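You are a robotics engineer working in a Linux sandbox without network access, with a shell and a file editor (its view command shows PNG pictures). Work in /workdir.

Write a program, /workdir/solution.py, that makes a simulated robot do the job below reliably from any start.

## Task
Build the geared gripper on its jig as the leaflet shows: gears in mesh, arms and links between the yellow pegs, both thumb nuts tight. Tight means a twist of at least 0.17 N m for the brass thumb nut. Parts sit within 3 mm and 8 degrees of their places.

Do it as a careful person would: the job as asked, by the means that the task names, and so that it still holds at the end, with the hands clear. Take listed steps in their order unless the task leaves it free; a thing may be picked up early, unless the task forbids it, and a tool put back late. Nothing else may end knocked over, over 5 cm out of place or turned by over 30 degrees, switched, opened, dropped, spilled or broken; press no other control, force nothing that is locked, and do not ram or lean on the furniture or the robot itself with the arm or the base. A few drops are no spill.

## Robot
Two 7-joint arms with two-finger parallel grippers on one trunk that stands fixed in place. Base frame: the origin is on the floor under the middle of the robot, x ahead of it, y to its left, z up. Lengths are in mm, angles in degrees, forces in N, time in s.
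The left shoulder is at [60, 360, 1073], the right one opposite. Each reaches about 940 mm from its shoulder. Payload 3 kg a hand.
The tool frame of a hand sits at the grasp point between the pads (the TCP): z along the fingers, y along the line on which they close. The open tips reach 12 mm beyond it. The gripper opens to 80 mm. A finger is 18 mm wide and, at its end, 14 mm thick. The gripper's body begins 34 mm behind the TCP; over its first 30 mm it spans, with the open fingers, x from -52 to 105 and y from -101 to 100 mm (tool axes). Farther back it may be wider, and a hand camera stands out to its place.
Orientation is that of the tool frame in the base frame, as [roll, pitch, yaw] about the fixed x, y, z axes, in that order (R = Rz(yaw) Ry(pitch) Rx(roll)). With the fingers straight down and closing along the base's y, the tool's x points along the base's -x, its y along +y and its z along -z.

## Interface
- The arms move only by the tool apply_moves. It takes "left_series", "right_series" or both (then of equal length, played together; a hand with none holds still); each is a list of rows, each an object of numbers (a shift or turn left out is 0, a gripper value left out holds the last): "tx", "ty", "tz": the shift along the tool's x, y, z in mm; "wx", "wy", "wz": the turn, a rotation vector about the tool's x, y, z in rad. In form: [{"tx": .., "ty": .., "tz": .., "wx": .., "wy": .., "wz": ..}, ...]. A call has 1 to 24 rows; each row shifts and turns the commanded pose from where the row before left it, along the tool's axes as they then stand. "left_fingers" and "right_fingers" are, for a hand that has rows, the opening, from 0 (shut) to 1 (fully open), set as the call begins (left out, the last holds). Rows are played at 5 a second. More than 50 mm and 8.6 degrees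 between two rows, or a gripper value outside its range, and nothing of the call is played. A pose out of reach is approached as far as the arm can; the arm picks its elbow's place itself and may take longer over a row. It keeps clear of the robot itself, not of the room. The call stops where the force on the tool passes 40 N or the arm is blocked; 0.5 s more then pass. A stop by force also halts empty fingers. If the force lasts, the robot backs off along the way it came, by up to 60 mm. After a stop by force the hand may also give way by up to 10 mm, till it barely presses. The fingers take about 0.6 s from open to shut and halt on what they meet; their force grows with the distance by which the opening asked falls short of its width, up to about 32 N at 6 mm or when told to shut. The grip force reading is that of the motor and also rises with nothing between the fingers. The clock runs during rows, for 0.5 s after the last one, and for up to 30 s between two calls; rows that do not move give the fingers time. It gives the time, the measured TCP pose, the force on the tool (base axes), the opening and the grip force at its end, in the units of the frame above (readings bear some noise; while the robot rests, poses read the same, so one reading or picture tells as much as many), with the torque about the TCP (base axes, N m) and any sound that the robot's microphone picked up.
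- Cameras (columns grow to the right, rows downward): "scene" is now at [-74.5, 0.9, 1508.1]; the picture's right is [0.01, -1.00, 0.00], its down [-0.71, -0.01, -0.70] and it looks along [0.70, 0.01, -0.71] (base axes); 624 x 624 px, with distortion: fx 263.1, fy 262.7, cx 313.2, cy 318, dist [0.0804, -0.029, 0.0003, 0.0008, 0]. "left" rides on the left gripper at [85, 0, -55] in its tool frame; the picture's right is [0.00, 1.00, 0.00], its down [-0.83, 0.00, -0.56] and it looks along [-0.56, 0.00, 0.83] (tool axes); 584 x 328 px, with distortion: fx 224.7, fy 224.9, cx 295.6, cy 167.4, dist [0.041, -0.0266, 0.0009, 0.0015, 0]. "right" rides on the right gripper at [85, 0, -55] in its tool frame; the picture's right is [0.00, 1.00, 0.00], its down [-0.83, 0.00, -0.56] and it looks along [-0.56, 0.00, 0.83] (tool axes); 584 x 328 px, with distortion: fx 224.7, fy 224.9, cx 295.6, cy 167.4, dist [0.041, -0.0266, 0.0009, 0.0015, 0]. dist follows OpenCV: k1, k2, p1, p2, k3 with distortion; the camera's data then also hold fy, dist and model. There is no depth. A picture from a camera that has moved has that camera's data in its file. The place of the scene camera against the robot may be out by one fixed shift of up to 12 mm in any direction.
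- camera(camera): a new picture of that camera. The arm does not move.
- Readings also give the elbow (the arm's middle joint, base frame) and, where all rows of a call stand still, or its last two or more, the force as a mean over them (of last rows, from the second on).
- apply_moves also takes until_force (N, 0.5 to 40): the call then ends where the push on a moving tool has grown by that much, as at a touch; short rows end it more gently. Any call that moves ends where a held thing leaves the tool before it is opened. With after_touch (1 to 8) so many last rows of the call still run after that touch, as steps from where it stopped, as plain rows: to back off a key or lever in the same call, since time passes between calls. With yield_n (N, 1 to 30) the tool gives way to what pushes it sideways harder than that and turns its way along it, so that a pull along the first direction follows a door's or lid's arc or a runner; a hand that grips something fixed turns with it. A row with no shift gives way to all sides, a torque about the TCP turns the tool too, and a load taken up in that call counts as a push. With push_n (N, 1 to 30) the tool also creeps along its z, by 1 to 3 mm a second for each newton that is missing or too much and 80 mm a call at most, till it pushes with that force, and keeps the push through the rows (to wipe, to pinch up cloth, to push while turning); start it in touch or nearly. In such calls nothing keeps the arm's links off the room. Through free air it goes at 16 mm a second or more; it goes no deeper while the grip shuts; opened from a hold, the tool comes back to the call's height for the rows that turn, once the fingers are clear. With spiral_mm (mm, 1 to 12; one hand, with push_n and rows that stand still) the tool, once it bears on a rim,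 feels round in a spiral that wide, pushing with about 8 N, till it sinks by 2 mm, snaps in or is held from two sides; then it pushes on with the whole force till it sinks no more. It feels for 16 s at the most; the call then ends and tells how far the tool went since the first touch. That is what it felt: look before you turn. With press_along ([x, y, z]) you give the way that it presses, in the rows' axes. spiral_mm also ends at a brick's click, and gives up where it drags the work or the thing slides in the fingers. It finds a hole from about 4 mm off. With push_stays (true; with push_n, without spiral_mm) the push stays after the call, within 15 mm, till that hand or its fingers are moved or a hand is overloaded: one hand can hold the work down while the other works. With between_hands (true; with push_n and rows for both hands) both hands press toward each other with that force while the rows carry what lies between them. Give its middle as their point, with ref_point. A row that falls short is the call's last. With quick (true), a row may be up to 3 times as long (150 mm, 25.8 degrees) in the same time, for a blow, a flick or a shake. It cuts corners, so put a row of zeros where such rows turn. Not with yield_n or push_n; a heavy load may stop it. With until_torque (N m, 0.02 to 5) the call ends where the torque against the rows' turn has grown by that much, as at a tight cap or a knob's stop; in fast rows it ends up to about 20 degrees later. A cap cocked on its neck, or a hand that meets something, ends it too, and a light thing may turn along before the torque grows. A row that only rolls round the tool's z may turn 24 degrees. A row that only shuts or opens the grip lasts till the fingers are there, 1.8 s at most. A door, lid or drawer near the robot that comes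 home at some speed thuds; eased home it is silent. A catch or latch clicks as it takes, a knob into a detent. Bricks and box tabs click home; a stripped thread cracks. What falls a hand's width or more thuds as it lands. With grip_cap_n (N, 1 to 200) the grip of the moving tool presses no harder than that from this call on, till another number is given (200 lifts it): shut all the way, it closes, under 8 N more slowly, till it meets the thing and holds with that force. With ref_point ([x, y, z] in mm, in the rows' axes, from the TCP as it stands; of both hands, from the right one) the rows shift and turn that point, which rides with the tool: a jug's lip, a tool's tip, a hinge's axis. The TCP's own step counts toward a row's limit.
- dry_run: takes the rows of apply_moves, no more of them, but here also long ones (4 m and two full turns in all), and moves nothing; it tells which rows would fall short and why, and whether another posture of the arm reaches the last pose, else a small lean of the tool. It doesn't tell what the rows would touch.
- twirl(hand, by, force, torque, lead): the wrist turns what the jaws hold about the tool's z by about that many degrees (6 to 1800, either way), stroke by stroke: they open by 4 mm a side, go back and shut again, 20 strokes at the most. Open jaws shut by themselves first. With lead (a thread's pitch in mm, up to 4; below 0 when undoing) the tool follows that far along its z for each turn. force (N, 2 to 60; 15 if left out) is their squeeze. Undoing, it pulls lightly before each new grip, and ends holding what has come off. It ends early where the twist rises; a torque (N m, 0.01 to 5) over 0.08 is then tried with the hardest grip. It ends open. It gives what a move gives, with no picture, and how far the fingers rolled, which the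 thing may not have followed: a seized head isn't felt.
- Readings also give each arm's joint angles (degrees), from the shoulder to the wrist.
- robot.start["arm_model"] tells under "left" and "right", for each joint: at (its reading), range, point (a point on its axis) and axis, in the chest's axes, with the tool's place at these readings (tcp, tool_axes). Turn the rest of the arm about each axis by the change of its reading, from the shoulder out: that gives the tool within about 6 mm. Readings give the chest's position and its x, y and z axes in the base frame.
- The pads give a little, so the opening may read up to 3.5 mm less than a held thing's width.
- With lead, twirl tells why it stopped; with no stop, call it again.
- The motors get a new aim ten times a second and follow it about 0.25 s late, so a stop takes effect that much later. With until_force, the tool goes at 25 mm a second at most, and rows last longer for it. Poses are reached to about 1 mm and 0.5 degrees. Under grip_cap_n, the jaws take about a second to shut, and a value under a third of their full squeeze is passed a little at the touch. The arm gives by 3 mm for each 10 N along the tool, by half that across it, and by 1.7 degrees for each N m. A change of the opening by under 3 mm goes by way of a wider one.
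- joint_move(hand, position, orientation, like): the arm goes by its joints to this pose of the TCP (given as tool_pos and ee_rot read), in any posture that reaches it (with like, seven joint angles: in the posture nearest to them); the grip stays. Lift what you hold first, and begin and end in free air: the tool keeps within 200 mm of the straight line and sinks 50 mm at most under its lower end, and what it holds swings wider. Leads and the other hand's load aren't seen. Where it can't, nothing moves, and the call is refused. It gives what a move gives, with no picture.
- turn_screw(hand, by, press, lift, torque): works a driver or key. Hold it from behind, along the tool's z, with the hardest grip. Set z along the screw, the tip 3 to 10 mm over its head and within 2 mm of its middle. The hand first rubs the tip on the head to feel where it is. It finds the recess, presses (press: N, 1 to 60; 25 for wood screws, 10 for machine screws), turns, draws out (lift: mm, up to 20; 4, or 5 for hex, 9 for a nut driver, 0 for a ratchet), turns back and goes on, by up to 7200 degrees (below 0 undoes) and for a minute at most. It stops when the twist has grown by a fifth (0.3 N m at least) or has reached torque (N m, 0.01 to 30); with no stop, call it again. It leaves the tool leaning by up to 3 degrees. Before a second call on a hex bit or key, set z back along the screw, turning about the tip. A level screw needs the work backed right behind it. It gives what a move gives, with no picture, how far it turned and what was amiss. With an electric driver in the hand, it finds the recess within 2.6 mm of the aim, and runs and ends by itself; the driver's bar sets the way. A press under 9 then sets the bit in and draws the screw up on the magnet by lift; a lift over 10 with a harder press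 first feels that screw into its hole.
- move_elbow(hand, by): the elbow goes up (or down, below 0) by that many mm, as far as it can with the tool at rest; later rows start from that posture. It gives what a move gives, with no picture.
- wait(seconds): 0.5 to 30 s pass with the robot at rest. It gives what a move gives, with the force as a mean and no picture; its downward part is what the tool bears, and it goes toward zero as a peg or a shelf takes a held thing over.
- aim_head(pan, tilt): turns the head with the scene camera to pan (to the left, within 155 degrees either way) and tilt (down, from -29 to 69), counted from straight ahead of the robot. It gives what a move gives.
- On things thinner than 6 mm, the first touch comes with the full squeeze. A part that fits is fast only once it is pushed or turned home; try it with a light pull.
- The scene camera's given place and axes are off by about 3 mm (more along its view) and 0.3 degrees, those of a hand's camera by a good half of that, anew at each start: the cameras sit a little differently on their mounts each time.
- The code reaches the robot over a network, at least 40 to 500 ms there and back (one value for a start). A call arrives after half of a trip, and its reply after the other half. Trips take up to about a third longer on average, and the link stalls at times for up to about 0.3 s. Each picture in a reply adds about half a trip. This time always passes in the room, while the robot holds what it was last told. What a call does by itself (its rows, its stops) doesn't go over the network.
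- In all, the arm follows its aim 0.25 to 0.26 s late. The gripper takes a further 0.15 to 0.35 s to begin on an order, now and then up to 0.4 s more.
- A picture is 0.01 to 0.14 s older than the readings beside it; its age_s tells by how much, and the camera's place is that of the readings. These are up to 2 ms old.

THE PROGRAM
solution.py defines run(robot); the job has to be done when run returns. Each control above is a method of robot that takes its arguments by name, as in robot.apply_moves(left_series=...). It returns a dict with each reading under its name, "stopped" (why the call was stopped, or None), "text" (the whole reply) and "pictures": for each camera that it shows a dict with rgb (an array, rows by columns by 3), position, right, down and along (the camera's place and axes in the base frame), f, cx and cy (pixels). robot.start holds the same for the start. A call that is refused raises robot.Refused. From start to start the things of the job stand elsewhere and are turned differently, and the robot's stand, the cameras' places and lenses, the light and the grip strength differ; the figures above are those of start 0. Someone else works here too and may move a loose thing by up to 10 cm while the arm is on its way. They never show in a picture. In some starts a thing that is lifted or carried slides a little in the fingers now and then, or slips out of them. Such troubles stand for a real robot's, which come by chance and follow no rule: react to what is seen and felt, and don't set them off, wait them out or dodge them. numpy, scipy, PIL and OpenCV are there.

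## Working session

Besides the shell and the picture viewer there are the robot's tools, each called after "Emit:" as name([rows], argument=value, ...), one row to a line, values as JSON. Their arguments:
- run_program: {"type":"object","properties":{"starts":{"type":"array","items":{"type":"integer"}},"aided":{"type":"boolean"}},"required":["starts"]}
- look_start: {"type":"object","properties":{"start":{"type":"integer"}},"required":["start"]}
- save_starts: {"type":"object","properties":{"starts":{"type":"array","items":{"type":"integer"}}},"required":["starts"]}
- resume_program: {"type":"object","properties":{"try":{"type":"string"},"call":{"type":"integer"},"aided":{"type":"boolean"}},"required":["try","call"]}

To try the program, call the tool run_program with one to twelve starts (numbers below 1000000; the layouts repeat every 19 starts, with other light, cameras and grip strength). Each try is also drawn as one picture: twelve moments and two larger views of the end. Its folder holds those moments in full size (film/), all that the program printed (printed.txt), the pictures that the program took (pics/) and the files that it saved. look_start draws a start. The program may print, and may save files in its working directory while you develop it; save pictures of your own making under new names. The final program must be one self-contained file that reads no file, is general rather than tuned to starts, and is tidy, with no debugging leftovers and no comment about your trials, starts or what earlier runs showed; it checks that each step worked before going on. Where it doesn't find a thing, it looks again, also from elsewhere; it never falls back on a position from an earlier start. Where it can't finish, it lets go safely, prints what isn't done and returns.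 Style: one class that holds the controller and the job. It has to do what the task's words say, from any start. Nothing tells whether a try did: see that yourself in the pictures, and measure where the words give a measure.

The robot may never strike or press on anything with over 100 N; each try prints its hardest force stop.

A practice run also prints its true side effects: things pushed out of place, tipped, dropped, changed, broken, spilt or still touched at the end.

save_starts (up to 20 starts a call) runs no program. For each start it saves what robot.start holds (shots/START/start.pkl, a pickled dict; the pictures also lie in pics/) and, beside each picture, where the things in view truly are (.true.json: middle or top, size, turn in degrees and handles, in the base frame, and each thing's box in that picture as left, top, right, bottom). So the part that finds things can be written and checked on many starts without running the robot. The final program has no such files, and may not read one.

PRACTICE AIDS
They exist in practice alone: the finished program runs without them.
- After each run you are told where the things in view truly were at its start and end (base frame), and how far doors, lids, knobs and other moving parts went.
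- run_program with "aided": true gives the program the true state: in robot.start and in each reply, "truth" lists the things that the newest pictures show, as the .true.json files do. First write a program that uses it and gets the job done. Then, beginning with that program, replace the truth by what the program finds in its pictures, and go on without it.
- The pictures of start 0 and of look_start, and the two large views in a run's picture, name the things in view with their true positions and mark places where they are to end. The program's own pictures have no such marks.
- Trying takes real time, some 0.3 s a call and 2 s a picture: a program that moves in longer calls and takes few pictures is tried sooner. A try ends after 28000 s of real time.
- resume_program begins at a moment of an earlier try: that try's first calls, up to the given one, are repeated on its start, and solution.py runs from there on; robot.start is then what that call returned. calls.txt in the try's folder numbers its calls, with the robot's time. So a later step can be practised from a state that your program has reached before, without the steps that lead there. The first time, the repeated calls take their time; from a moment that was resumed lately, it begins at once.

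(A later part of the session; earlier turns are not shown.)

```bash
cd /workdir; sed -n 1,420p src/d_job.py
```

```text
# ---------------------------------------------------------------- the job


def seat(kind, place, z=0.0, yaw=0.0, entry=18.3, wiggle=0.6):
    """A part's place in the jig's frame; entry is how far above it the part first meets a pin."""
    return Record(kind=kind, pose=frame(*place, z, yaw), entry=entry, wiggle=wiggle)


# In the order of the leaflet.
SEATS = {
    "left gear arm": seat("gear arm", GEAR_PIN, yaw=ARM_ANGLE),
    "right gear arm": seat("gear arm", np.multiply(GEAR_PIN, (1, -1)), yaw=-ARM_ANGLE, wiggle=1.5),
    "pinion": seat("pinion", PINION_PIN, entry=14, wiggle=3),
    "left link": seat("link", LINK_PIN, yaw=ARM_ANGLE),
    "right link": seat("link", np.multiply(LINK_PIN, (1, -1)), yaw=-ARM_ANGLE),
    "left jaw": seat("left jaw", polar(ARM, ARM_ANGLE) + GEAR_PIN, THICKNESS, entry=12),
    "right jaw": seat("right jaw", (polar(ARM, ARM_ANGLE) + GEAR_PIN) * (1, -1), THICKNESS, entry=12),
    "cover": seat("cover", (0, 0), COVER_SEAT, entry=17.7),
    "front nut": seat("nut", STUDS[0], COVER_SEAT + THICKNESS, entry=9.2),
    "rear nut": seat("nut", STUDS[1], COVER_SEAT + THICKNESS, entry=9.2),
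}
HOVER, MOST_DROP, DRAG_COST = 55.0, 3.6, 9.0
TIGHT, PITCH, THREAD = 0.26, 1.0, 6.2
# Where a part is tried that does not slip over its pins: shift, its direction, and share of the wiggle.
PROBES = [(0, 0, 0)] * 2 + [(0.6, 150 * k, (1, 0, -1)[k % 3]) for k in range(6)] \
    + [(1.1, 30 + 150 * k, (0, 1.5, -1.5)[k % 3]) for k in range(9)]
# A held part may sink, or pivot about the pads.
SINK, SLIDE, PADS = (0, 0, 5, 0, 0, 0), (0, 0, 5, 0, 15, 0), frame(z=-PAD)


class Builder:
    """Works with one hand at a time while the other is parked. A setback raises RuntimeError."""

    def __init__(self, robot):
        self.robot, self.state = robot, robot.start
        self.hand = "right"
        self.correction = {hand: np.eye(4) for hand in SIDES}
        self.bias = {hand: (camera_pose(robot.start["pictures"][hand]) @ inv(CAMERA))[:3, 3] - self.read("tool_pos", hand)
                     for hand in SIDES}
        self.aim, self.readings, self.setbacks = self.pose(), 1, 0
        self.jig = self.chart = self.held = None
        self.loose, self.lost, self.misses, self.done = [], [], [], []
        self.mounted, self.turns = {}, {}
        self.trim = {hand: np.zeros(3) for hand in SIDES}

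    # ------------------------------------------------------------ moving

    def read(self, name, hand=None):
        return np.array(self.state[f"{hand or self.hand}_{name}"], float)

    def pose(self):
        return frame(*self.read("tool_pos") + self.bias[self.hand], *self.read("ee_rot")[::-1]) @ TOOL

    def play(self, rows, opening=None, **options):
        """Plays rows; tells whether they ran to their end."""
        if opening is not None:
            options[self.hand + "_fingers"] = min(opening / OPEN, 1.0)
        for first in range(0, len(rows), 24):
            self.state = self.robot.apply_moves(**{self.hand + "_series": rows[first:first + 24]}, **options)
            if self.held and self.read("gripper_width") < self.held.width - 4:
                self.lost.append(thing(self.held.kind, self.pose() @ self.held.offset))
                self.held, self.aim = None, self.pose()
                raise RuntimeError(f"the {self.lost[-1].kind} slipped out of the fingers")
            if self.state["stopped"]:
                return False
        return True

    def follow(self, poses, rest=0, **options):
        """Moves through poses. The joints stick, so after short moves the aim is known as a mean of readings."""
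        ended = self.play([row(start, end) for start, end in zip(poses, poses[1:])] + [{}] * rest, **options)
        reached = self.pose()
        asked = poses[-1] if ended else min(poses, key=lambda pose: norm((pose - reached)[:3, 3]))
        steady = (ended or "until_force" in options) and near(poses[0], asked, 25, 5) and near(asked, reached, 3, 2)
        self.readings = min(self.readings + 1, 8) if steady else 1
        self.aim = between(asked, reached, 1 / self.readings)
        return ended

    def go(self, target, rest=0, **options):
        """Moves straight through free air."""
        for _ in range(3):
            if not self.follow(way(self.hand, self.aim, target, 25 if self.held else 45), rest, **options):
                reason = self.state["stopped"]
                self.play([{}])
                raise RuntimeError(f"the {self.hand} hand was stopped: {reason}")
            if near(self.pose(), target, 5, 3):
                return
        raise RuntimeError(f"the {self.hand} hand falls short of {target[:3, 3].round()}")

    def travel(self, target, **options):
        """Goes up, across by the shortest way that is clear, and down."""
        start, relief = self.pose(), self.relief()
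        lowest = max(start[2, 3], target[2, 3], self.chart.table + 65)
        detours = sorted(product((0, 20, 50, 100, 170), (0, 40, 80, 130)), key=sum)
        for margin, (lift, back) in [*product((5.0, 0.5), detours), (None, (max(0, self.chart.table + 240 - lowest), 80))]:
            ends = [raised(pose, lowest + lift - pose[2, 3]) for pose in (start, target)]
            route = [ends[0], frame(-back) @ ends[0], frame(-back) @ ends[1], ends[1]]
            if margin is None or self.is_clear(relief, route, margin):
                break
        for stop, following in zip(route, [*route[1:], target]):
            if not near(stop, self.pose(), 3, 2) and not near(stop, following, 3, 2):
                self.go(stop)
        self.go(target, rest=2, **options)

    def is_clear(self, relief, route, margin):
        points = hand_points(0, round(float(self.read("gripper_width"))), margin)
        load = rim(thing(self.held.kind, self.held.offset)) if self.held else np.zeros((1, 3))
        return all(clearance(relief, moved(pose, points)) > margin and clearance(relief, moved(pose, load)) > margin
                   for start, end in zip(route, route[1:]) for pose in way(self.hand, start, end, 12))

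    def lower(self, target, pace, force):
        """Moves gently, until it meets this force; tells whether it got there."""
        return self.follow(way(self.hand, self.aim, target, pace), until_force=force)

    def settle(self, target, pace):
        """Comes down on the target in stages, which steady the aim."""
        start = self.aim
        return all(self.lower(between(start, target, share), pace, 6) for share in (0.4, 0.7, 0.88, 1))

    def release(self, opening):
        self.held = None
        self.play([{}], opening=opening)

    def park(self):
        rest = frame(420, 470 * SIDES[self.hand], max(1000, self.chart.table + 260 if self.chart else 0))
        (self.travel if self.chart else self.go)(rest, opening=OPEN)
        self.state = self.robot.move_elbow(hand=self.hand, by=150)

    def use(self, hand):
        if hand != self.hand:
            self.park()
            self.hand = hand
            self.aim, self.readings = self.pose(), 1

    # ------------------------------------------------------------ seeing

    def assembly(self, without=None):
        return [self.jig] + [thing(SEATS[name].kind, self.jig.pose @ pose)
                             for name, pose in self.mounted.items() if name != without]

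    def stock(self, kind):
        return [part for part in self.loose if part.kind == kind]

    def relief(self, without=()):
        return make_relief(self.chart, self.assembly() + [part for part in self.loose if id(part) not in map(id, without)])

    def look(self):
        picture = self.robot.camera(camera=self.hand)["pictures"][self.hand]
        camera = camera_pose(picture)
        hand = camera @ inv(CAMERA)
        view = make_view(picture, camera @ self.correction[self.hand],
                         [Record(shape=fingers(self.read("gripper_width")), pose=hand)])
        view.hand = hand
        return view

    def load(self, view):
        return [thing(self.held.kind, view.hand @ self.held.offset)] if self.held else []

    def find_jig(self):
        start = self.pose()
        for y in (None, 0, -200, 200, 400):
            if y is not None:
                self.go(frame(560, y, start[2, 3]), rest=2)
            self.jig = spot_jig(self.look())
            if self.jig:
                return
        raise RuntimeError("the jig is not to be seen")

    def locate_jig(self, view, freedom=FLAT, without=None):
        """Follows the jig, which is not fixed to the table; a part that is not yet seated is left out."""
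        things, others = self.assembly(without), self.load(view)
        if without:
            others += [thing(SEATS[without].kind, raised(self.seat(without), lift)) for lift in (0, 3, 6)]
        pose, quality = fit([view], things, others, freedom)
        if quality < SURE["jig"]:
            guesses = search(view, things, self.jig.pose[2, 3], middle(self.jig), 120)
            pose, quality = max((fit([view], carried(things, guess), others, freedom, spans=(9, 5, 3, 2))
                                 for guess, _ in guesses), key=lambda result: result[1])
        if quality < SURE["jig"] * (0.7 if near(pose, self.jig.pose, 2.5, 1) else 1):
            raise RuntimeError("the jig is not where it was")
        self.jig = thing("jig", pose)

    def station(self, turn, height, back, place=None):
        """A pose from which the hand's camera looks at a place on the table, or at the jig."""
        centre = frame(*(self.jig.pose[:2, 3] if place is None else place[:2]), self.jig.pose[2, 3] + height)
        return drawn_in(self.hand, centre @ frame(yaw=bearing(self.hand, centre) + turn) @ frame(-back))

    def feel_height(self):
        """Touches a bare spot of the jig's plate with the shut fingers."""
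        for height in (130, 90):
            self.go(drawn_in(self.hand, raised(self.jig.pose, height)), rest=2)
            self.locate_jig(self.look(), (30, 30, 30, 30, 0, 0))
        spot = self.jig.pose @ frame(-20, 48 * SIDES[self.hand], TIP + 35)
        self.go(spot, opening=0)
        if self.lower(raised(spot, -60), 2, 3):
            raise RuntimeError("the fingers do not meet the jig")
        self.jig.pose[2, 3] = self.pose()[2, 3] - TIP
        self.go(raised(self.aim, 70))
        self.chart = make_chart(self.jig)

    def calibrate(self):
        """Finds how the hand's camera sits on its mount, from several views of the jig."""
        x, y, z = self.jig.pose[:3, 3]
        stations = [self.station(*where) for where in ((0, 150, 30), (-55, 92, 10), (0, 62, 0), (55, 92, 10))]
        views, poses = [], []
        for station in stations + [frame(x - 55, y + 110 * SIDES[self.hand], z + 150)]:
            self.go(drawn_in(self.hand, station), rest=2, opening=OPEN)
            views.append(self.look())
            self.locate_jig(views[-1], (30, 30, 10, 30, 0, 0))
            poses.append(self.jig.pose.copy())
            self.jig.pose[2, 3] = z
        self.correction[self.hand], self.jig.pose, quality = adjust_camera(views, poses, self.jig.pose)
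        if quality < 0.6:
            self.correction[self.hand] = np.eye(4)
            raise RuntimeError("the views of the jig do not agree")
        for view in views:
            carve(self.chart, view, [self.jig])

    def scan(self, anew=None):
        """Brings the list of loose parts and the chart up to date with what the hand sees."""
        view = self.look()
        if in_sight(view, self.jig)[0] > 0.8 and fit([view], self.assembly(), self.load(view), spans=[3])[1] < 0.3:
            with suppress(RuntimeError):
                self.locate_jig(view)
        view.occluders += self.load(view)
        fixed, known, doubtful = self.assembly(), [], []
        for part in self.loose:
            others = fixed + [other for other in self.loose if other is not part]
            shown, coloured = in_sight(view, part, others)
            part.fresh = False
            if shown < 0.75 and part is not anew or norm(middle(part) - view.pose[:3, 3]) > 380:
                known.append(part)
                continue
            pose, quality = fit([view], [part], others)
            if quality > SURE[part.kind] and shown > 0.5:
                part.pose, part.fresh = pose, part is anew
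                (doubtful if part is anew else known).append(part)
            elif coloured > 0.45 and part is not anew:
                doubtful.append(part)
        found = detect(view, PARTS, self.chart.table, fixed + known)
        for part in found:
            part.fresh = norm(middle(part) - view.pose[:3, 3]) < 230
        self.loose = known + found + [part for part in doubtful
                                      if all(norm(middle(part) - middle(new)) > 25 for new in found)]
        carve(self.chart, view, fixed + self.loose)

    def check(self, part):
        """Looks afresh for a part below the hand; one that does not show counts as lost."""
        count = len(self.stock(part.kind))
        self.scan(anew=part)
        self.lost += [part] * (len(self.stock(part.kind)) < count)

    def survey(self, wanted=None, turn=0):
        """Looks over the hand's side of the table, until a part of the wanted kind is known."""
        side, (x, y, _) = SIDES[self.hand], middle(self.jig)
        for ahead, aside, height, yaw in LOOKOUTS:
            if self.stock(wanted):
                return
            self.travel(drawn_in(self.hand, frame(x + ahead, y + side * aside, self.chart.table + height,
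                                                  side * yaw + turn)), opening=OPEN)
            self.scan()

    def hunt(self, kind, place):
        """Looks from three sides for a part near this place that may lie askew; gives it, or None."""
        relief, table, views = self.relief(), self.chart.table, []
        for turn, height, back in (0, 92, 10), (-60, 80, 45), (60, 80, 45):
            turn += 12 * (0, 1, -1)[self.setbacks % 3]
            stations = [frame(-more) @ self.station(turn, height + more, back, place) for more in range(0, 141, 20)]
            for pose in [pose for pose in stations if self.is_clear(relief, [pose, pose], 5)][:1]:
                self.travel(pose, opening=OPEN)
                views.append(self.look())
        if len(views) < 2:
            return None
        across = np.arange(-105, 106, 3)
        space = np.stack(np.meshgrid(place[0] + across, place[1] + across, table + np.arange(3, 66, 3)), -1)
        bare = make_relief(self.chart, []).heights[::CELL, ::CELL] < table + 45
        inside = sample(~grown(~bare, 6), cells(self.chart, space))
        return find_stray(views, kind, self.assembly() + self.loose, space, inside,
                          at_height(self.chart.ground[bare], table))

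    def seek(self, kind):
        """Sees to lost parts, then looks about until a part of this kind is known to lie on the table."""
        self.retrieve()
        for turn in (0, 35, -35):
            for hand in sorted(SIDES, key=lambda other: other != self.hand):
                if not self.stock(kind):
                    self.use(hand)
                    self.survey(kind, turn)
            if not self.stock(kind):
                self.lost.append(thing(kind, self.jig.pose))
                self.retrieve()
        if not self.stock(kind):
            raise RuntimeError(f"no {kind} is to be seen")

    def retrieve(self):
        """Finds each lost part, and sees to it that it lies flat on the table."""
        for _ in range(8):
            if not self.lost:
                return
            part = self.hunt(self.lost[-1].kind, middle(self.lost[-1]))
            if part and (lean(part.pose) > 4 or self.perch(part) > 2):
                self.lost[-1] = part
                self.rescue(part)
                continue
            self.lost.pop()
            if part:
                self.loose.append(thing(part.kind, frame(*part.pose[:2, 3], self.chart.table, heading(part.pose))))
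        raise RuntimeError("a part that fell does not come to lie flat")

    def rescue(self, part):
        """Lays a lost part down anew, or draws it off what it leans on."""
        takes = self.takes(part, [grasp for grasp in rescues(part.kind) if lean(part.pose @ grasp.pose @ grasp.skew) < 50])
        for take in takes if lean(part.pose) > 35 else ():
            take.cost += laying(part.kind, take.grasp).cost / 3
        if all(take.cost > DRAG_COST for take in takes) and bottom(part) < self.chart.table + 3 and lean(part.pose) < 35:
            takes += self.drags(part)
        if not takes:
            raise RuntimeError(f"no hand has room to take the {part.kind} from where it fell")
        take = min(takes, key=lambda take: take.cost + lean(take.stance.pose) / 10)
        self.use(take.hand)
        self.travel(raised(take.stance.pose, HOVER), opening=take.stance.opening)
        if take.drag is None:
            self.grip(take)
            self.lost.pop()
            self.put_down()
        else:
            self.drag(take)

    def perch(self, part):
        """How much higher a part's middle is than if it lay flat on the table."""
        return middle(part)[2] - self.chart.table - THICKNESS / 2

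    # ------------------------------------------------------------ planning

    def seat(self, name):
        """Where a part is to go, as its mounted neighbours lie."""
        pose, mounted = SEATS[name].pose, self.mounted
        if name == "right gear arm":
            pose = pose @ frame(yaw=np.clip(ARM_ANGLE - heading(mounted["left gear arm"]), -0.7, 0.7))
        elif name == "pinion":
            pose = pose @ frame(yaw=-1.5 * (heading(mounted["right gear arm"]) + ARM_ANGLE))
        elif name.endswith("link"):
            pose = frame(*pose[:3, 3], heading(mounted[name.replace("link", "gear arm")]))
        elif name.endswith("jaw"):
            side = name.split()[0]
            first, second = (complex(*moved(mounted[f"{side} {part}"], (ARM, 0, 0))[:2]) for part in ("gear arm", "link"))
            span = complex(JAW_SPAN[0], JAW_SPAN[1] * SIDES[side])
            centre = (first + second) / 2
            pose = (frame(centre.real, centre.imag, THICKNESS, np.angle((second - first) / span, deg=True))
                    @ frame(-span.real / 2, -span.imag / 2))
        return self.jig.pose @ pose

    def takes(self, part, grasps, without=()):
        """The ways to take a part from where it lies, cheapest first."""
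        found = holds(self.relief([part, *without]), part.kind, part.pose, grasps)
        for take in found:
            take.part, take.onward, take.drag = part, None, None
            if take.stance.lift:
                take.grasp = grasp_at(take.grasp.pose @ frame(*take.stance.lift * take.stance.pose[2, :3]), take.grasp.width)
            away = norm((take.stance.pose - self.pose())[:2, 3]) / 100 \
                + abs(wrap(heading(take.stance.pose) - heading(self.pose()))) / 30
            take.cost += 1.5 if take.hand != self.hand else min(away, 1.0)
            take.cost += 6 * sum(near(take.stance.pose, miss, 6, 8) for miss in self.misses)
        return sorted(found, key=lambda take: take.cost)

    def fetches(self, part, without=()):
        """The ways to get a part away from where it lies: by a pinch, else by drawing it along."""
        found = self.takes(part, pinches(part.kind), without)
        if all(take.cost > DRAG_COST for take in found):
            found += self.drags(part, without)
        return sorted(found, key=lambda take: take.cost)

    def drags(self, part, without=()):
        """The ways to draw a part into the open under a fingertip."""
        found = []
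        for take in self.takes(part, presses(part.kind), without)[:24]:
            if len(found) < 4:
                take.cost, take.drag = take.cost + DRAG_COST, self.way_out(take, without)
                found += [take] * (take.drag is not None)
        return found

    def way_out(self, take, without):
        """The shift that best gets a part away from its neighbours and from high things, or None."""
        part, relief = take.part, self.relief([take.part, *without])
        from_high, from_any = (elbow_room(self.chart, relief, height) for height in (45, 3))
        edge, hand = rim(part), moved(raised(take.stance.pose, -self.perch(part)), hand_points(OPEN, OPEN, 0.5))

        def freedom(step):
            return min(from_high(moved(step, [middle(part)]))[0], 110) + min(from_any(moved(step, edge)).min(), 32)

        best, most = None, freedom(frame()) + 15
        for direction in range(0, 360, 15):
            for distance in range(5, 111, 5):
                step = frame(*polar(distance, direction))
                if clearance(relief, moved(step, np.vstack([hand, edge + (0, 0, 2)]))) < 0:
                    break
                if freedom(step) - distance / 20 > most and from_high(moved(step, edge)).all():
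                    best, most = step, freedom(step) - distance / 20
        return best

    def plan(self, name):
        """The part to take next and how; one that can't go straight to its seat is first laid elsewhere."""
        kind = SEATS[name].kind
        self.seek(kind)
        parts = self.stock(kind)
        mounts = holds(self.relief(), kind, self.seat(name), GRASPS[kind], MOST_DROP)
        if not mounts:
            raise RuntimeError(f"no hand has room to mount the {name}")
        direct = [(take.cost + mount.stance.cost, take) for part in parts
                  for take, mount in product(self.takes(part, GRASPS[kind]), mounts)
                  if take.hand == mount.hand and take.grasp is mount.grasp and take.stance.cost < ROOM[-1][2]]
        if direct:
            return min(direct, key=lambda option: option[0])[1]
        takes = sorted((take for part in parts for take in self.fetches(part)), key=lambda take: take.cost)
        for take in takes[:8]:
            take.onward = mounts[:8]
            if take.drag is not None or self.free_spot(take.part, take.hand, take.grasp, take.onward):
                return take
        for part, other in product(parts, self.loose):
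            if not takes and 0 < norm(middle(other) - middle(part)) < 150 and self.fetches(part, [other]):
                takes = self.fetches(other)
```

```bash
cd /workdir; sed -n 421,900p src/d_job.py
```

```text
        if not takes:
            self.loose = [part for part in self.loose if part.kind != kind]
            raise RuntimeError(f"no hand has room to take the {kind}")
        takes[0].onward = []
        return takes[0]

    def free_spot(self, part, hand, grasp, onward=(), margin=12):
        """A stance that lays a part on the bare table, such that one of the onward holds can take it."""
        relief, best = self.relief([part]), None
        room, home = elbow_room(self.chart, relief, 1), thing(part.kind, frame())
        spots = self.chart.ground[::6, ::6].reshape(-1, 2)
        handy = moved(self.jig.pose, (-20, 0, 0))[:2]
        for spot in sorted(spots[room(spots) > margin + 8], key=lambda spot: norm(spot - handy))[:120]:
            for yaw in sorted(range(0, SYMMETRY.get(part.kind, 360), 30), key=lambda yaw: abs(wrap(yaw))):
                pose = frame(*spot, self.chart.table, yaw) @ frame(*-middle(home)[:2])
                if room(moved(pose, rim(home))).min() < margin:
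                    continue
                down = best_stance(relief, hand, part.kind, pose, grasp, 0.5)
                ups = [(best_stance(relief, hold.hand, part.kind, pose, hold.grasp), hold) for hold in onward if down]
                costs = [up.cost + hold.cost - onward[0].cost for up, hold in ups if up] if onward else [0]
                if down and costs and (best is None or down.cost + min(costs) < best.cost):
                    best = Record(cost=down.cost + min(costs), pose=down.pose, opening=down.opening)
                    if best.cost < 1:
                        return best
        return best

    # ------------------------------------------------------------ handling parts

    def pick(self, name):
        """Takes the next part for this seat, or draws it into the open, after a last look from right above it."""
        for _ in range(9):
            take = self.plan(name)
            hover = raised(take.stance.pose, HOVER)
            if take.part.fresh and take.hand == self.hand and near(self.pose(), hover, 25, 25):
                take.part.fresh = False
                self.go(hover, opening=take.stance.opening, rest=2)
                if take.drag is None:
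                    self.grip(take)
                else:
                    self.drag(take)
                    self.check(take.part)
                return take
            self.use(take.hand)
            self.travel(hover, opening=OPEN)
            self.check(take.part)
        raise RuntimeError(f"the {take.part.kind} does not stay in sight")

    def drag(self, take):
        target = take.stance.pose
        self.misses.append(target)
        if not self.settle(raised(target, 4), 4):
            raise RuntimeError(f"the fingers met something beside the {take.part.kind}")
        if not self.lower(self.aim @ inv(take.grasp.skew), 0.4, 2.5):
            self.go(between(self.aim, raised(target, 4), 0.2))
        if self.lower(raised(self.aim, -7 - self.perch(take.part)), 0.5, 3):
            raise RuntimeError(f"the finger does not come to rest on the {take.part.kind}")
        self.follow(way(self.hand, self.aim, take.drag @ self.aim, 2.5), push_n=4)
        self.go(raised(self.aim, HOVER), rest=2)
        take.part.pose = take.drag @ take.part.pose

    def grip(self, take):
        part = take.part
        self.misses.append(take.stance.pose)
        if not self.settle(take.stance.pose, 4):
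            raise RuntimeError(f"the fingers met something beside the {part.kind}")
        self.play([{}], opening=0)
        width = self.read("gripper_width")
        if not -(take.grasp.width / 2 if self.lost else 3.5) < width - take.grasp.width < 1.5:
            self.release(take.stance.opening)
            raise RuntimeError(f"the fingers shut to {width} mm on the {part.kind}")
        self.misses.pop()
        self.loose = [other for other in self.loose if other is not part]
        self.held = Record(kind=part.kind, width=width, grasp=take.grasp)
        self.measure_hold(take.stance.pose)

    def measure_hold(self, target):
        """Notes how the part lies in the fingers while it still rests where it was."""
        view, held, others = self.look(), self.held, self.assembly() + self.loose
        shove = inv(target) @ view.hand
        pose = target @ frame(y=shove[1, 3], yaw=heading(shove)) @ inv(held.grasp.pose)
        freedom = 3, 1, 0, 0 if held.kind in SYMMETRY else 1, 0, 0
        fitted, quality = fit([view], [thing(held.kind, pose)], others, freedom)
        pose = fitted if quality > SURE[held.kind] and near(fitted, pose, 3, 3) else pose
        held.offset = held.first = inv(view.hand) @ pose
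        held.play = SINK if held.kind == "pinion" else SLIDE
        held.reference = inv(view.hand) @ fit([view], [thing(held.kind, pose)], others, held.play, view.hand @ PADS)[0]

    def check_hold(self, view):
        """Follows the part if it has slid in the fingers."""
        held, others = self.held, self.assembly() + self.loose
        expected = view.hand @ held.offset @ inv(held.first) @ held.reference
        pads = view.hand @ PADS
        guesses = [pads @ frame(pitch=pitch) @ inv(pads) @ expected for pitch in (0, -12, 12, -24, 24)]
        fits = [fit([view], [thing(held.kind, guess)], others, held.play, pads, (6, 3, 2))
                for guess in guesses[:1 if held.play is SINK else None]]
        pose, quality = fits[0] if fits[0][1] > SURE[held.kind] else max(fits, key=lambda result: result[1])
        slid = inv(view.hand) @ pose @ inv(held.reference) @ held.first
        if quality > 0.7 * SURE[held.kind] and not near(slid, held.offset, 1.3, 2.5):
            held.offset = slid

    def put_down(self, onward=()):
        """Lays the held part on a free spot of the table."""
        held = self.held
        for _ in range(3):
            grasp = grasp_at(inv(held.offset), held.grasp.width)
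            askew = laying(held.kind, grasp)
            options = (grasp, onward), (grasp, ()), (askew, (), 52), (askew, ())
            spot = next(filter(None, (self.free_spot(held, self.hand, *option) for option in options)), None)
            if not spot:
                raise RuntimeError(f"there is no free spot for the {held.kind}")
            if near(self.pose(), raised(spot.pose, HOVER), 10, 10):
                break
            self.travel(raised(spot.pose, HOVER))
            self.scan()
        self.travel(raised(spot.pose, HOVER))
        if self.lower(raised(spot.pose, 8), 5, 5):
            self.lower(raised(spot.pose, 0.3), 1, 3)
        lying = self.pose() @ held.offset
        self.release(spot.opening)
        if lean(lying) > 12 or held.width < held.grasp.width - 3.5:
            self.lost.append(thing(held.kind, lying))
        else:
            self.loose.append(thing(held.kind, frame(*lying[:2, 3], self.chart.table, heading(lying))))
        self.go(raised(self.aim, HOVER))

    def approach(self, name, like):
        """The stance that holds the part on its seat, or as little above it as the fingers allow."""
        grasp = grasp_at(inv(self.held.offset), self.held.grasp.width)
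        if self.held.kind == "nut":
            start = self.strokes(name)[0]
            place = frame(*self.seat(name)[:3, 3], heading(start.pose) - heading(grasp.pose))
            return Record(pose=raised(place, THREAD) @ grasp.pose, opening=start.opening, lift=THREAD)
        found = best_stance(self.relief(), self.hand, self.held.kind, self.seat(name), grasp, MOST_DROP + 1.5, like)
        if not found:
            raise RuntimeError(f"there is no room to mount the {name} as it is held")
        return found

    def bring_over(self, name):
        """Holds the part just over its pins, by a close look at the jig and at the part."""
        for looks in range(5):
            target = self.approach(name, self.pose() if looks else None)
            entry = raised(target.pose, SEATS[name].entry + 2 - target.lift)
            hover = raised(entry, 14)
            if looks and near(self.pose(), hover, 8, 6):
                break
            self.travel(hover)
            view = self.look()
            self.locate_jig(view)
            self.check_hold(view)
        else:
            raise RuntimeError(f"the place of the {name} does not hold still")
        self.go(hover)
        if not self.settle(entry, 2):
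            raise RuntimeError(f"the {name} met something over its place")
        return target

    def insert(self, name):
        """Slips the held part over its pins, shifting it a little whenever it comes to rest on something."""
        target, offset = self.bring_over(name), self.held.offset
        centre, deepest, probes = target.pose @ offset, self.aim[2, 3] - 2, list(PROBES)
        while probes:
            shift, direction, share = probes.pop(0)
            aim = centre @ frame(*polar(shift, direction), yaw=share * SEATS[name].wiggle) @ inv(offset)
            if self.state["stopped"]:
                self.lower(raised(aim, self.aim[2, 3] - aim[2, 3] + 2), 2, 8)
            slack = 3.2 if len(probes) < 5 and self.held.kind != "nut" else max(1.8, 3.2 - target.lift)
            if self.lower(aim, 0.5, 3.5) or self.pose()[2, 3] < aim[2, 3] + slack:
                return target
            if self.pose()[2, 3] < deepest - 1.2:
                deepest, probes = self.pose()[2, 3], PROBES[1:]
                centre[:2, 3] = (self.pose() @ offset)[:2, 3]
        raise RuntimeError(f"the {name} does not go down")

    def mount(self, name):
        target = self.insert(name)
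        if SEATS[name].kind == "nut":
            self.held, self.mounted[name], self.turns[name] = None, SEATS[name].pose, 0.0
            self.lower(raised(self.aim, -1.5), 1, 10)
        else:
            lying = inv(self.jig.pose) @ self.pose() @ self.held.offset
            self.release(target.opening)
            self.mounted[name] = frame(*lying[:2, 3], SEATS[name].pose[2, 3], heading(lying))

    def verify(self, name):
        """Sees that the part is on its seat, if need be from elsewhere, and notes how the mounted parts lie."""
        self.go(raised(self.aim, 35))
        self.play([{}, {}], opening=OPEN)
        for turn in (None, 0, 50, -50):
            if turn is not None:
                self.travel(self.station(turn, 90, 10))
            view = self.look()
            self.locate_jig(view)
            seated = {other: self.find_seated(view, other) for other in self.mounted}
            self.mounted.update({other: pose for other, pose in seated.items()
                                 if pose is not None and SEATS[other].kind not in ("cover", "nut")})
            if seated[name] is not None:
                return
        self.give_up(name)

    def give_up(self, name):
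        self.lost.append(thing(SEATS[name].kind, self.jig.pose @ self.mounted.pop(name)))
        raise RuntimeError(f"the {name} is not on its seat")

    def find_seated(self, view, name):
        """A mounted part's pose in the jig's frame, if the view shows it on its seat."""
        item, others = thing(SEATS[name].kind, self.jig.pose @ self.mounted[name]), self.assembly(name)
        pose, quality = fit([view], [item], others)
        off = inv(self.seat(name)) @ pose
        askew = abs(wrap(heading(off), SYMMETRY.get(item.kind, 360))) > (7.5 if item.kind in SYMMETRY else 3)
        if quality > SURE[item.kind] and in_sight(view, item, others)[0] > 0.5 and norm(off[:2, 3]) < 2.2 and not askew:
            return inv(self.jig.pose) @ pose
        return None

    # ------------------------------------------------------------ nuts

    def strokes(self, name):
        """The stances of the longest clockwise turn that the hand has room for on a nut, 10 degrees apart."""
        relief, grasp = make_relief(self.chart, self.assembly(name) + self.loose), GRASPS["nut"][0]
        place = self.seat(name)
        first = bearing(self.hand, place) - 45 * SIDES[self.hand] + 140
        options = [stance(relief, self.hand, frame(*place[:3, 3], first - turn) @ grasp.pose, grasp, MOST_DROP,
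                          ROOM[2:3]) for turn in range(0, 281, 10)]
        longest = max((list(run) for free, run in groupby(options, bool) if free), key=len, default=[])
        if len(longest) < 7:
            raise RuntimeError(f"there is no room to turn the {name}")
        return longest

    def turn(self, name, hub, angle, **options):
        """Turns the nut clockwise about the upright axis through hub, following its thread."""
        start, steps = self.aim, np.linspace(0, angle, int(np.ceil(angle / 6)) + 1)
        ended = self.follow([frame(*hub, -PITCH * step / 360, -step) @ frame(*-hub) @ start for step in steps], **options)
        self.turns[name] += (swing(self.hand, start) - swing(self.hand, self.pose())) / 360
        return ended

    def screw_down(self, name):
        """Spins the nut down stroke by stroke, then tightens it in small steps while reading the twist."""
        gripped, snug = self.read("gripper_width") < GRASPS["nut"][0].width + 1, False
        for _ in range(16):
            if not gripped:
                self.regrip(name)
            strokes, hub, twists = self.strokes(name), self.aim[:2, 3], []
            end = swing(self.hand, strokes[-1].pose)
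            snug = snug or not self.turn(name, hub, swing(self.hand, self.aim) - end - 20, until_torque=0.1)
            while snug and swing(self.hand, self.aim) > end + 4 and max(twists, default=0) < TIGHT:
                self.turn(name, hub, 3.5)
                twists.append(self.read("wrist_torque")[2])
                snug = len(twists) < 8 or np.mean(twists[-3:]) > 0.05
            self.release(strokes[0].opening)
            gripped = False
            if max(twists, default=0) >= TIGHT and self.turns[name] > THREAD / PITCH - 1.2:
                print(f"{name}: tight with {max(twists):.2f} N m after {self.turns[name]:.1f} turns")
                return
        raise RuntimeError(f"the {name} does not get tight")

    def regrip(self, name):
        """Swings the open hand back round the nut and grips it again, trimmed so as not to shove the jig."""
        start = self.strokes(name)[0]
        if norm((start.pose - self.aim)[:3, 3]) > 15:
            self.travel(raised(start.pose, 40), opening=start.opening)
        else:
            back = swing(self.hand, start.pose) - swing(self.hand, self.aim)
            self.follow([self.aim @ frame(yaw=turn) for turn in np.linspace(0, back, int(back / 23) + 2)], rest=1)
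        before = self.seat(name)
        self.locate_jig(self.look(), without=name)
        creep, trim = (self.seat(name) - before)[:3, 3], self.trim[self.hand]
        trim[:] = np.clip(trim - 0.5 * creep * (norm(creep) < 3), -1.2, 1.2)
        strokes = self.strokes(name)
        target = raised(frame(*trim) @ strokes[0].pose, max(option.lift for option in strokes) - strokes[0].lift + 0.8)
        if not all([self.lower(target, 2, 8), self.lower(target, 2, 8)]):
            raise RuntimeError(f"the fingers met something beside the {name}")
        self.play([{}], opening=0)
        if self.read("gripper_width") < GRASPS["nut"][0].width - 4:
            self.give_up(name)

    # ------------------------------------------------------------ the whole job

    def get_ready(self, hand):
        self.use(hand)
        if not self.chart:
            self.find_jig()
            self.feel_height()
        else:
            self.travel(self.station(0, 150, 30))
        self.calibrate()
        self.survey()

    def place(self, name):
        for _ in range(6):
            if name not in self.mounted:
                take = self.pick(name)
                if take.onward is None:
                    self.mount(name)
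                elif self.held:
                    self.put_down(take.onward)
        if name not in self.mounted:
            raise RuntimeError(f"no grip on the {name} suits its seat")
        (self.screw_down if SEATS[name].kind == "nut" else self.verify)(name)
        self.done.append(name)

    def let_go(self):
        """Gets the hand empty and up in free air."""
        if not self.held:
            self.release(self.read("gripper_width") + 6)
        self.go(raised(self.aim, max(0, self.chart.table + 85 - self.aim[2, 3]) if self.chart else 60))
        if self.held:
            self.put_down()

    def recover(self):
        self.let_go()
        if self.chart:
            self.go(raised(self.aim, 30), opening=OPEN, rest=2)
            (self.retrieve if self.lost else self.scan)()

    def persist(self, step, *arguments, tries=6):
        """Does a step, anew after each setback; tells whether it worked."""
        for attempt in range(tries):
            try:
                if attempt:
                    self.recover()
                step(*arguments)
                return True
            except (RuntimeError, self.robot.Refused) as setback:
                self.setbacks += 1
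                print(setback)
        return False

    def build(self):
        self.use("left")
        if all(self.persist(self.get_ready, hand, tries=3) for hand in SIDES):
            all(self.persist(self.place, name) for name in SEATS)
        self.persist(self.let_go, tries=2)
        self.persist(self.park, tries=2)
        missing = [name for name in SEATS if name not in self.done]
        print("not done: " + ", ".join(missing) if missing else "the gripper is built")


def run(robot):
    Builder(robot).build()
```

```bash
cd /workdir; cat dev/load.py dev/z_debug.py dev/mk.sh dev/brief.sh dev/v5.py dev/t2.py; ls runs | tail -40
```

```text
import pickle,glob,sys,time
src=''.join(open(f).read() for f in sorted(glob.glob('/workdir/src/[a-y]_*.py')))
open('/workdir/dev/main.py','w').write(src)
from main import *
import main
def campose(pic,cal=np.zeros(6)):
    T=np.eye(4); T[:3,:3]=Rotation.from_matrix(np.array([pic['right'],pic['down'],pic['along']]).T).as_matrix(); T[:3,3]=pic['position']; return T@frame(*cal)
MOUNT=np.eye(4); MOUNT[:3,:3]=Rotation.from_matrix(np.array([[0,1,0],[.827,0,.5622],[.5622,0,-.827]]).T).as_matrix(); MOUNT[:3,3]=(-85,0,55)
def mkview(s,cal=np.zeros(6)):
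    w=s['read'][s['hand']+'_gripper_width']; H=campose(s['pic'])@inv(MOUNT)
    return make_view(s['pic'],campose(s['pic'],cal),[Record(shape=fingers(w),pose=H)])
def shots(run): return {s['tag']:s for s in pickle.load(open(f'/workdir/runs/{run}/shots.pkl','rb'))}
def tpose(t):
    n=t['name']; x,y,z=t['centre']; a=t.get('yaw',0)
    if n=='gear arm': return thing('gear arm',frame(x,y,740,a)@frame(-14.3))
    if n=='straight link': return thing('link',frame(x,y,740,a)@frame(-22.3))
    if n=='cover plate': return thing('cover',frame(x,y,740,a+90)@frame(.85))
    if n=='brass thumb nut': return thing('nut',frame(x,y,740,a))
    if n=='drive pinion': return thing('pinion',frame(x,y,740,a))
    if n=='left jaw': return thing('left jaw',frame(x,y,740,a+90)@frame(-37.6,13.3))
    if n=='right jaw': return thing('right jaw',frame(x,y,740,a+90)@frame(-37.6,-13.3))
    if n=='gripper jig': return thing('jig',frame(x,y,757.8,a+90)@frame(-35))
def draw(view,things,sc=4,pad=14,others=(),size=None):
    P,E,N,n=trace(view,things,others,2)
    allp=np.vstack([moved(t.pose,at_height(s.outline,z)) for t in things for s in t.shape for z in (s.low,s.high)]); u=project(view,allp)
    x0,y0=np.clip(u.min(0)-pad,0,(570,315)).astype(int); x1,y1=np.clip(u.max(0)+pad,10,600).astype(int)
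    im=cv2.resize(np.clip(view.rgb[y0:y1,x0:x1]*1.3,0,255).astype(np.uint8),None,fx=sc,fy=sc,interpolation=cv2.INTER_CUBIC)
    f=lambda p:np.round(((p-[x0,y0]+.5)*sc-.5)).astype(np.int32)
    for t in list(things)+view.occluders:
        for s in t.shape:
            for r in [s.slices[0][a:b,:2] for a,b in zip(s.ends,s.ends[1:])]: cv2.polylines(im,[f(project(view,moved(t.pose,at_height(r,s.high))))],True,(0,255,255),1)
            cv2.polylines(im,[f(project(view,moved(t.pose,at_height(s.outline,s.low))))],True,(0,90,255),1)
    for e in f(E): cv2.circle(im,tuple(map(int,e)),1,(255,0,0),-1)
    return im[::-1,::-1]
def sheet(fn,ims,W=1560):
    rows=[[]];w=0
    for i in ims:
        i=i[:,:W]
        if w+i.shape[1]>W: rows.append([]); w=0
        rows[-1].append(i); w+=i.shape[1]
    out=[]
    for r in rows:
        h=max(i.shape[0] for i in r); r=np.hstack([np.pad(i,((0,h-i.shape[0]),(0,0),(0,0))) for i in r]); out.append(np.pad(r,((0,0),(0,W-r.shape[1]),(0,0))))
    cv2.imwrite(fn,np.vstack(out)[...,::-1])
np.set_printoptions(precision=2,suppress=True,linewidth=170)

def dbg(run):
    run=sorted(glob.glob(f'/workdir/runs/{run}*'))[0] if '/' not in run else run
    D=pickle.load(open(run+'/dbg.pkl','rb')); out={}
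    F=sorted([f for f in glob.glob(run+'/pics/*.png') if not f.split('/')[-1].startswith('000')],key=lambda f:int(f.split('/')[-1].split('_')[0]))
    for s,f in zip(D['shots'],F):
        s['file']=f; out[s['n']]=s
    return out
def dview(s):
    p=dict(s['pic']); p['rgb']=cv2.imread(s['file'])[...,::-1]; c=camera_pose(p); H=c@inv(CAMERA)
    v=make_view(p,c@s['cor'],[Record(shape=fingers(s['width']),pose=H)]); v.hand=H
    v.jig=thing('jig',s['jig']) if s['jig'] is not None else None
    v.mounted={n:thing(SEATS[n].kind,s['jig']@q) for n,q in s['mounted'].items()}; v.loose=[thing(*l) for l in s['loose']]
    v.held=thing(s['held'][0],H@s['held'][1]) if s['held'] and s['held'][1] is not None else None
    return v
def full(v,sc=1.3): return cv2.resize(np.clip(v.rgb*1.2,0,255).astype(np.uint8)[::-1,::-1],None,fx=sc,fy=sc,interpolation=cv2.INTER_CUBIC)

def builder(run,n=None):
    run=sorted(glob.glob(f'/workdir/runs/{run}*'))[0]
    D=pickle.load(open(run+'/dbg.pkl','rb')); s=[x for x in D['shots'] if n is None or x['n']<=n][-1]
    b=Builder.__new__(Builder); b.chart=Record(**D['chart']); b.hand=s['hand']; b.jig=thing('jig',s['jig']); b.mounted=dict(s['mounted'])
    b.loose=[thing(*l) for l in s['loose']]; b.held=None; b.done=[]; b.misses=[]; b.lost=[]; b.aim=camera_pose(s['pic'])@inv(CAMERA); b.pose=lambda:b.aim
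    return b
def relief_img(b,sc=1):
    r=b.relief(); h=r.heights-b.chart.table
    im=cv2.applyColorMap((np.clip(h,0,200)**.5*18).astype(np.uint8),cv2.COLORMAP_TURBO)[...,::-1].copy()
    im=im.transpose(1,0,2)[::-1,::-1]
    return np.ascontiguousarray(im[60:560,150:1130])

def rechart(b,run,upto=10**6):
    b.chart=make_chart(thing('jig',frame(*(b.chart.ground[0,0]+(340,640)),b.chart.table+JIG_HEIGHT)))
    for n,s in dbg(run).items():
        if 10<n<=upto and (n>22 and s['hand']=='left' or n>46):
            v=dview(s)
            if v.held is None: carve(b.chart,v,[v.jig,*v.mounted.values(),*v.loose])


# ======== development tracing ========
import traceback, time as _time, pickle as _pk
np.set_printoptions(precision=2, suppress=True, linewidth=200)
def _vec(p):
    return np.r_[p[:3, 3], Rotation.from_matrix(p[:3, :3]).as_euler('xyz', degrees=True)[::-1]].round(2).tolist()
_B = [None]; _N = [0]; _FITLOG = [False]
def _log(*a): print(f"[{_B[0].state['time_s']:6.1f} #{_N[0]}]", *a)
def _wrap(name, before=None, after=None, fitlog=False):
    old = getattr(Builder, name)
    def new(self, *a, **k):
        _B[0] = self
        if before: before(self, *a, **k)
        keep = _FITLOG[0]; _FITLOG[0] = name if fitlog else False
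        try: r = old(self, *a, **k)
        finally: _FITLOG[0] = keep
        if after: after(self, r, *a, **k)
        return r
    setattr(Builder, name, new)
_fit = fit
def fit(views, things, *a, **k):
    r = _fit(views, things, *a, **k)
    if _FITLOG[0]: _log('   fit', _FITLOG[0], things[0].kind, 'q %.2f' % r[1], _vec(inv(things[0].pose) @ r[0]))
    return r
def _truth(self, kind):
    n = {'link': 'straight link', 'pinion': 'drive pinion', 'cover': 'cover plate', 'nut': 'brass thumb nut', 'jig': 'gripper jig'}.get(kind, kind)
    return [(t['centre'], t['yaw'], t['tilt']) for t in getattr(self, 'truth', []) if t['name'] == n]
class _Spy:
    def __init__(s, r): s.r = r; s.start = r.start; s.Refused = r.Refused
    def __getattr__(s, n):
        def call(**k):
            _N[0] += 1; o = getattr(s.r, n)(**k)
            if n == 'camera':
                if 'truth' in o: _B[0].truth = o['truth']
                b = _B[0]
                _SHOTS.append(dict(n=_N[0], hand=b.hand, pic={k: v for k, v in o['pictures'][b.hand].items() if k != 'rgb'}, truth=o.get('truth'), cor=b.correction[b.hand], width=float(b.read('gripper_width')),
                                   jig=None if b.jig is None else b.jig.pose.copy(), mounted=dict(b.mounted), loose=[(p.kind, p.pose) for p in b.loose], held=(b.held.kind, getattr(b.held, 'offset', None)) if b.held else None))
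            else:
                h = _B[0].hand
                extra = [l for l in o['text'].split('\n') if l.strip() and not l.startswith(('stops so far', 'left_', 'right_', 'chest', 'head', 'time', 'truth')) and 'allow a turn' not in l]
                if o['stopped'] or extra: _log('   reply', 'TOUCH' if 'as much as was asked' in str(o['stopped']) else 'TORQUE' if 'torque grew' in str(o['stopped']) else o['stopped'], [e[:160] for e in extra if e[:30] not in str(o['stopped']) and str(o['stopped'])[:30] not in e], o[h + '_tool_pos'], 'F', o[h + '_force'], 'T', o[h + '_wrist_torque'])
            return o
        return call
_SHOTS = []
_wrap('__init__')
_wrap('look')
_wrap('feel_height', after=lambda s, r: _log('jig', _vec(s.jig.pose)))
_wrap('calibrate', after=lambda s, r: _log('cal', s.hand, _vec(s.correction[s.hand]), 'jig', _vec(s.jig.pose)))
_wrap('scan', after=lambda s, r, anew=None: _log('scan', s.hand, ' '.join(f"{p.kind}{'*' * int(p.fresh)}({middle(p)[0]:.0f},{middle(p)[1]:.0f},{heading(p.pose):.0f})" for p in s.loose)))
_wrap('plan', after=lambda s, r, name: _log('plan', name, r.part.kind, r.hand, 'grasp', _vec(r.grasp.pose), 'at', _vec(r.stance.pose), 'cost %.1f' % r.cost, 'open', r.stance.opening, 'direct' if r.onward is None else 'VIA TABLE' if r.drag is None else 'DRAG'))
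_wrap('measure_hold', after=lambda s, r, *a: _log('held', s.held.kind, s.held.width, _vec(s.held.offset), 'ref', _vec(s.held.reference)), fitlog=True)
_wrap('check_hold', after=lambda s, r, *a: _log('hold', 'SLID' if s.held.offset is not s.held.first else 'same', _vec(s.held.offset), _truth(s, s.held.kind)), fitlog=True)
_wrap('locate_jig', fitlog=True)
_wrap('bring_over', after=lambda s, r, name: _log('over', name, 'err', ((s.pose() @ s.held.offset)[:2, 3] - s.seat(name)[:2, 3]), 'lift %.1f' % r.lift, 'open', r.opening))
_wrap('release', before=lambda s, o: _log('release', _vec(s.pose()), 'F', s.read('force'), 'w', s.read('gripper_width')))
_wrap('verify', after=lambda s, r, name: _log('verified', name, _vec(inv(SEATS[name].pose) @ s.mounted[name])))
_wrap('find_seated', fitlog=True)
_wrap('drag', before=lambda s, t: _log('drag', t.part.kind, _vec(t.drag)))
_wrap('turn', after=lambda s, r, *a, **k: _log('turn %.2f' % s.turns[a[0]], 'z %.1f' % s.pose()[2, 3], 'F', s.read('force'), 'T', s.read('wrist_torque')))
_wrap('travel', after=lambda s, r, *a, **k: _log('   joints', s.hand, _vec(s.pose())[:4], s.read('joint angles').tolist(), 'elbow', s.read('elbow').round().tolist()))
_wrap('park', after=lambda s, r: _log('   parked', s.hand, s.read('joint angles').tolist(), s.read('tool_pos').tolist()))
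_wrap('hunt', before=lambda s, k, p: _log('HUNT', k, p.round().tolist()), after=lambda s, r, k, p: _log('HUNTED', k, r and _vec(r.pose), r and middle(r).round(), sorted(_truth(s, k), key=lambda t: norm(np.array(t[0][:2]) - p[:2]))[:1]))
_wrap('grip', before=lambda s, t: _log('grip', t.hand, t.part.kind, 'grasp', _vec(t.grasp.pose), 'at', _vec(t.stance.pose), 'open', t.stance.opening) if s.lost else None)
_wrap('put_down', before=lambda s, *a: _log('put down'))
_wrap('recover', before=lambda s, *a: _log('RECOVER'))
_run = run
def run(robot):
    t0 = _time.process_time()
    try: _run(_Spy(robot))
    except Exception: traceback.print_exc(file=__import__('sys').stdout)
    b = _B[0]; _log('cpu', _time.process_time() - t0)
    _pk.dump(dict(shots=_SHOTS, chart=b.chart and vars(b.chart)), open('dbg.pkl', 'wb'))
_print = print; _LOGF = open('log.txt', 'w')
def print(*a, **k):
    _print(*a, file=_LOGF, flush=True)
    if not str(a[0]).startswith('['): _print(*a)
#!/bin/bash
cd /workdir; cat src/[a-y]_*.py > solution.py
[ "$1" = final ] || cat dev/z_debug.py >> solution.py
python -c "import ast;ast.parse(open('solution.py').read())" && wc -l solution.py
#!/bin/bash
# brief.sh run-folder [regex]
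grep -v "fit \|scan \|joints\|parked" /workdir/runs/$1/log.txt | grep -E "${2:-.}" | cut -c1-${3:-170}
from load import *
from multiprocessing import Pool
cv2.setNumThreads(1)
CAL=pickle.load(open('cal.pkl','rb'))
def job(run):
    S=shots(run); out=[]
    for tag,s in S.items():
        if 'sur' not in tag and not tag.endswith(('part1','part3')): continue
        v=mkview(s,CAL[run,s['hand']]); T=[t for t in map(tpose,s['truth']) if t]; J=[t for t in T if t.kind=='jig']; t0=time.time()
        D=detect(v,PARTS,740,J); dt=time.time()-t0
        for d in D:
            m=[t for t in T if t.kind==d.kind and norm(middle(t)-middle(d))<12]
            e=(norm(middle(m[0])-middle(d)),abs(wrap(heading(m[0].pose)-heading(d.pose),SYMMETRY.get(d.kind,360)))) if m else (99,99)
            out.append((run,tag,d.kind,'det',*in_sight(v,d,J),norm(middle(d)-v.pose[:3,3]),*e,middle(d)[:2].round(),dt))
        for t in T:
            if t.kind!='jig' and not any(d.kind==t.kind and norm(middle(t)-middle(d))<12 for d in D):
                out.append((run,tag,t.kind,'miss',*in_sight(v,t,J),norm(middle(t)-v.pose[:3,3]),0,0,project(v,middle(t)).round(),dt))
    return out
runs=[r.split('/')[-1] for r in sorted(glob.glob('/workdir/runs/009_*'))]
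R=sum(Pool(2).map(job,runs),[]); pickle.dump(R,open('det.pkl','wb'))
print('time',np.mean([r[-1] for r in R]))
f=lambda r:' '.join(f'{x:.2f}' if isinstance(x,float) else str(x) for x in r[:-1])
for k in PARTS:
    g=np.array([r[4:9] for r in R if r[2]==k and r[3]=='det' and r[7]<3 and r[8]<6]); print('==',k,len(g),'pct 0/5/50 sight,share:',np.percentile(g[:,:2],[0,5,50],axis=0).T.round(2).tolist())
    b=[r for r in R if r[2]==k and r[3]=='det' and not(r[7]<3 and r[8]<6)]; m=[r for r in R if r[2]==k and r[3]=='miss' and r[4]>.8 and r[6]<340]; print(' bad',len(b),'miss',len(m))
    for r in b[:6]+m[:6]: print('   ',f(r))
from load import *
import re
for r in sorted(glob.glob('/workdir/runs/02[1-9]*')+glob.glob('/workdir/runs/017*')):
    out=[];name=None
    for l in open(r+'/log.txt'):
        if m:=re.search(r"\] jig (\[[67]\d\d.*?\])",l): J=eval(m[1])
        if m:=re.search(r"\] plan .*? (left|right) grasp",l): hand=m[1]
        if m:=re.search(r"\] hold \w+ (\[.*?\])",l): off=frame(*eval(m[1]))
        if m:=re.search(r"\] over (.*?) err.*lift ([\d.]+)",l): name,lift,n=m[1],float(m[2]),0
        if name and 'TOUCH' in l: n+=1
        if 'RECOVER' in l: name=None
        if name and (m:=re.search(r"\] release (\[.*?\])",l)):
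            if 'nut' not in name:
                z=-99 if len(J)<3 else (frame(*eval(m[1]))@off)[2,3]-J[2]-SEATS[name].pose[2,3]
                out.append(f"{hand[0]}{name.split()[-1][0].upper()}{z-lift:+.1f}"+(f"({n})" if n else '')+(f"^{lift:.0f}" if lift>.5 else ''))
            name=None
    print(r[-11:],J[2:3],' '.join(out))
014_start2
015_start2
015_start6
015_start9
016_start2
017_start12
017_start13
017_start4
017_start5
017_start7
017_start9
018_start5
019_start5
020_start5
021_start0
021_start10
021_start15
021_start17
021_start3
021_start6
022_start0
022_start10
022_start3
022_start6
023_start1
023_start11
023_start14
023_start16
023_start5
023_start8
024_start1
024_start11
024_start14
024_start18
024_start21
024_start23
025_start1
025_start11
025_start18
025_start21
```

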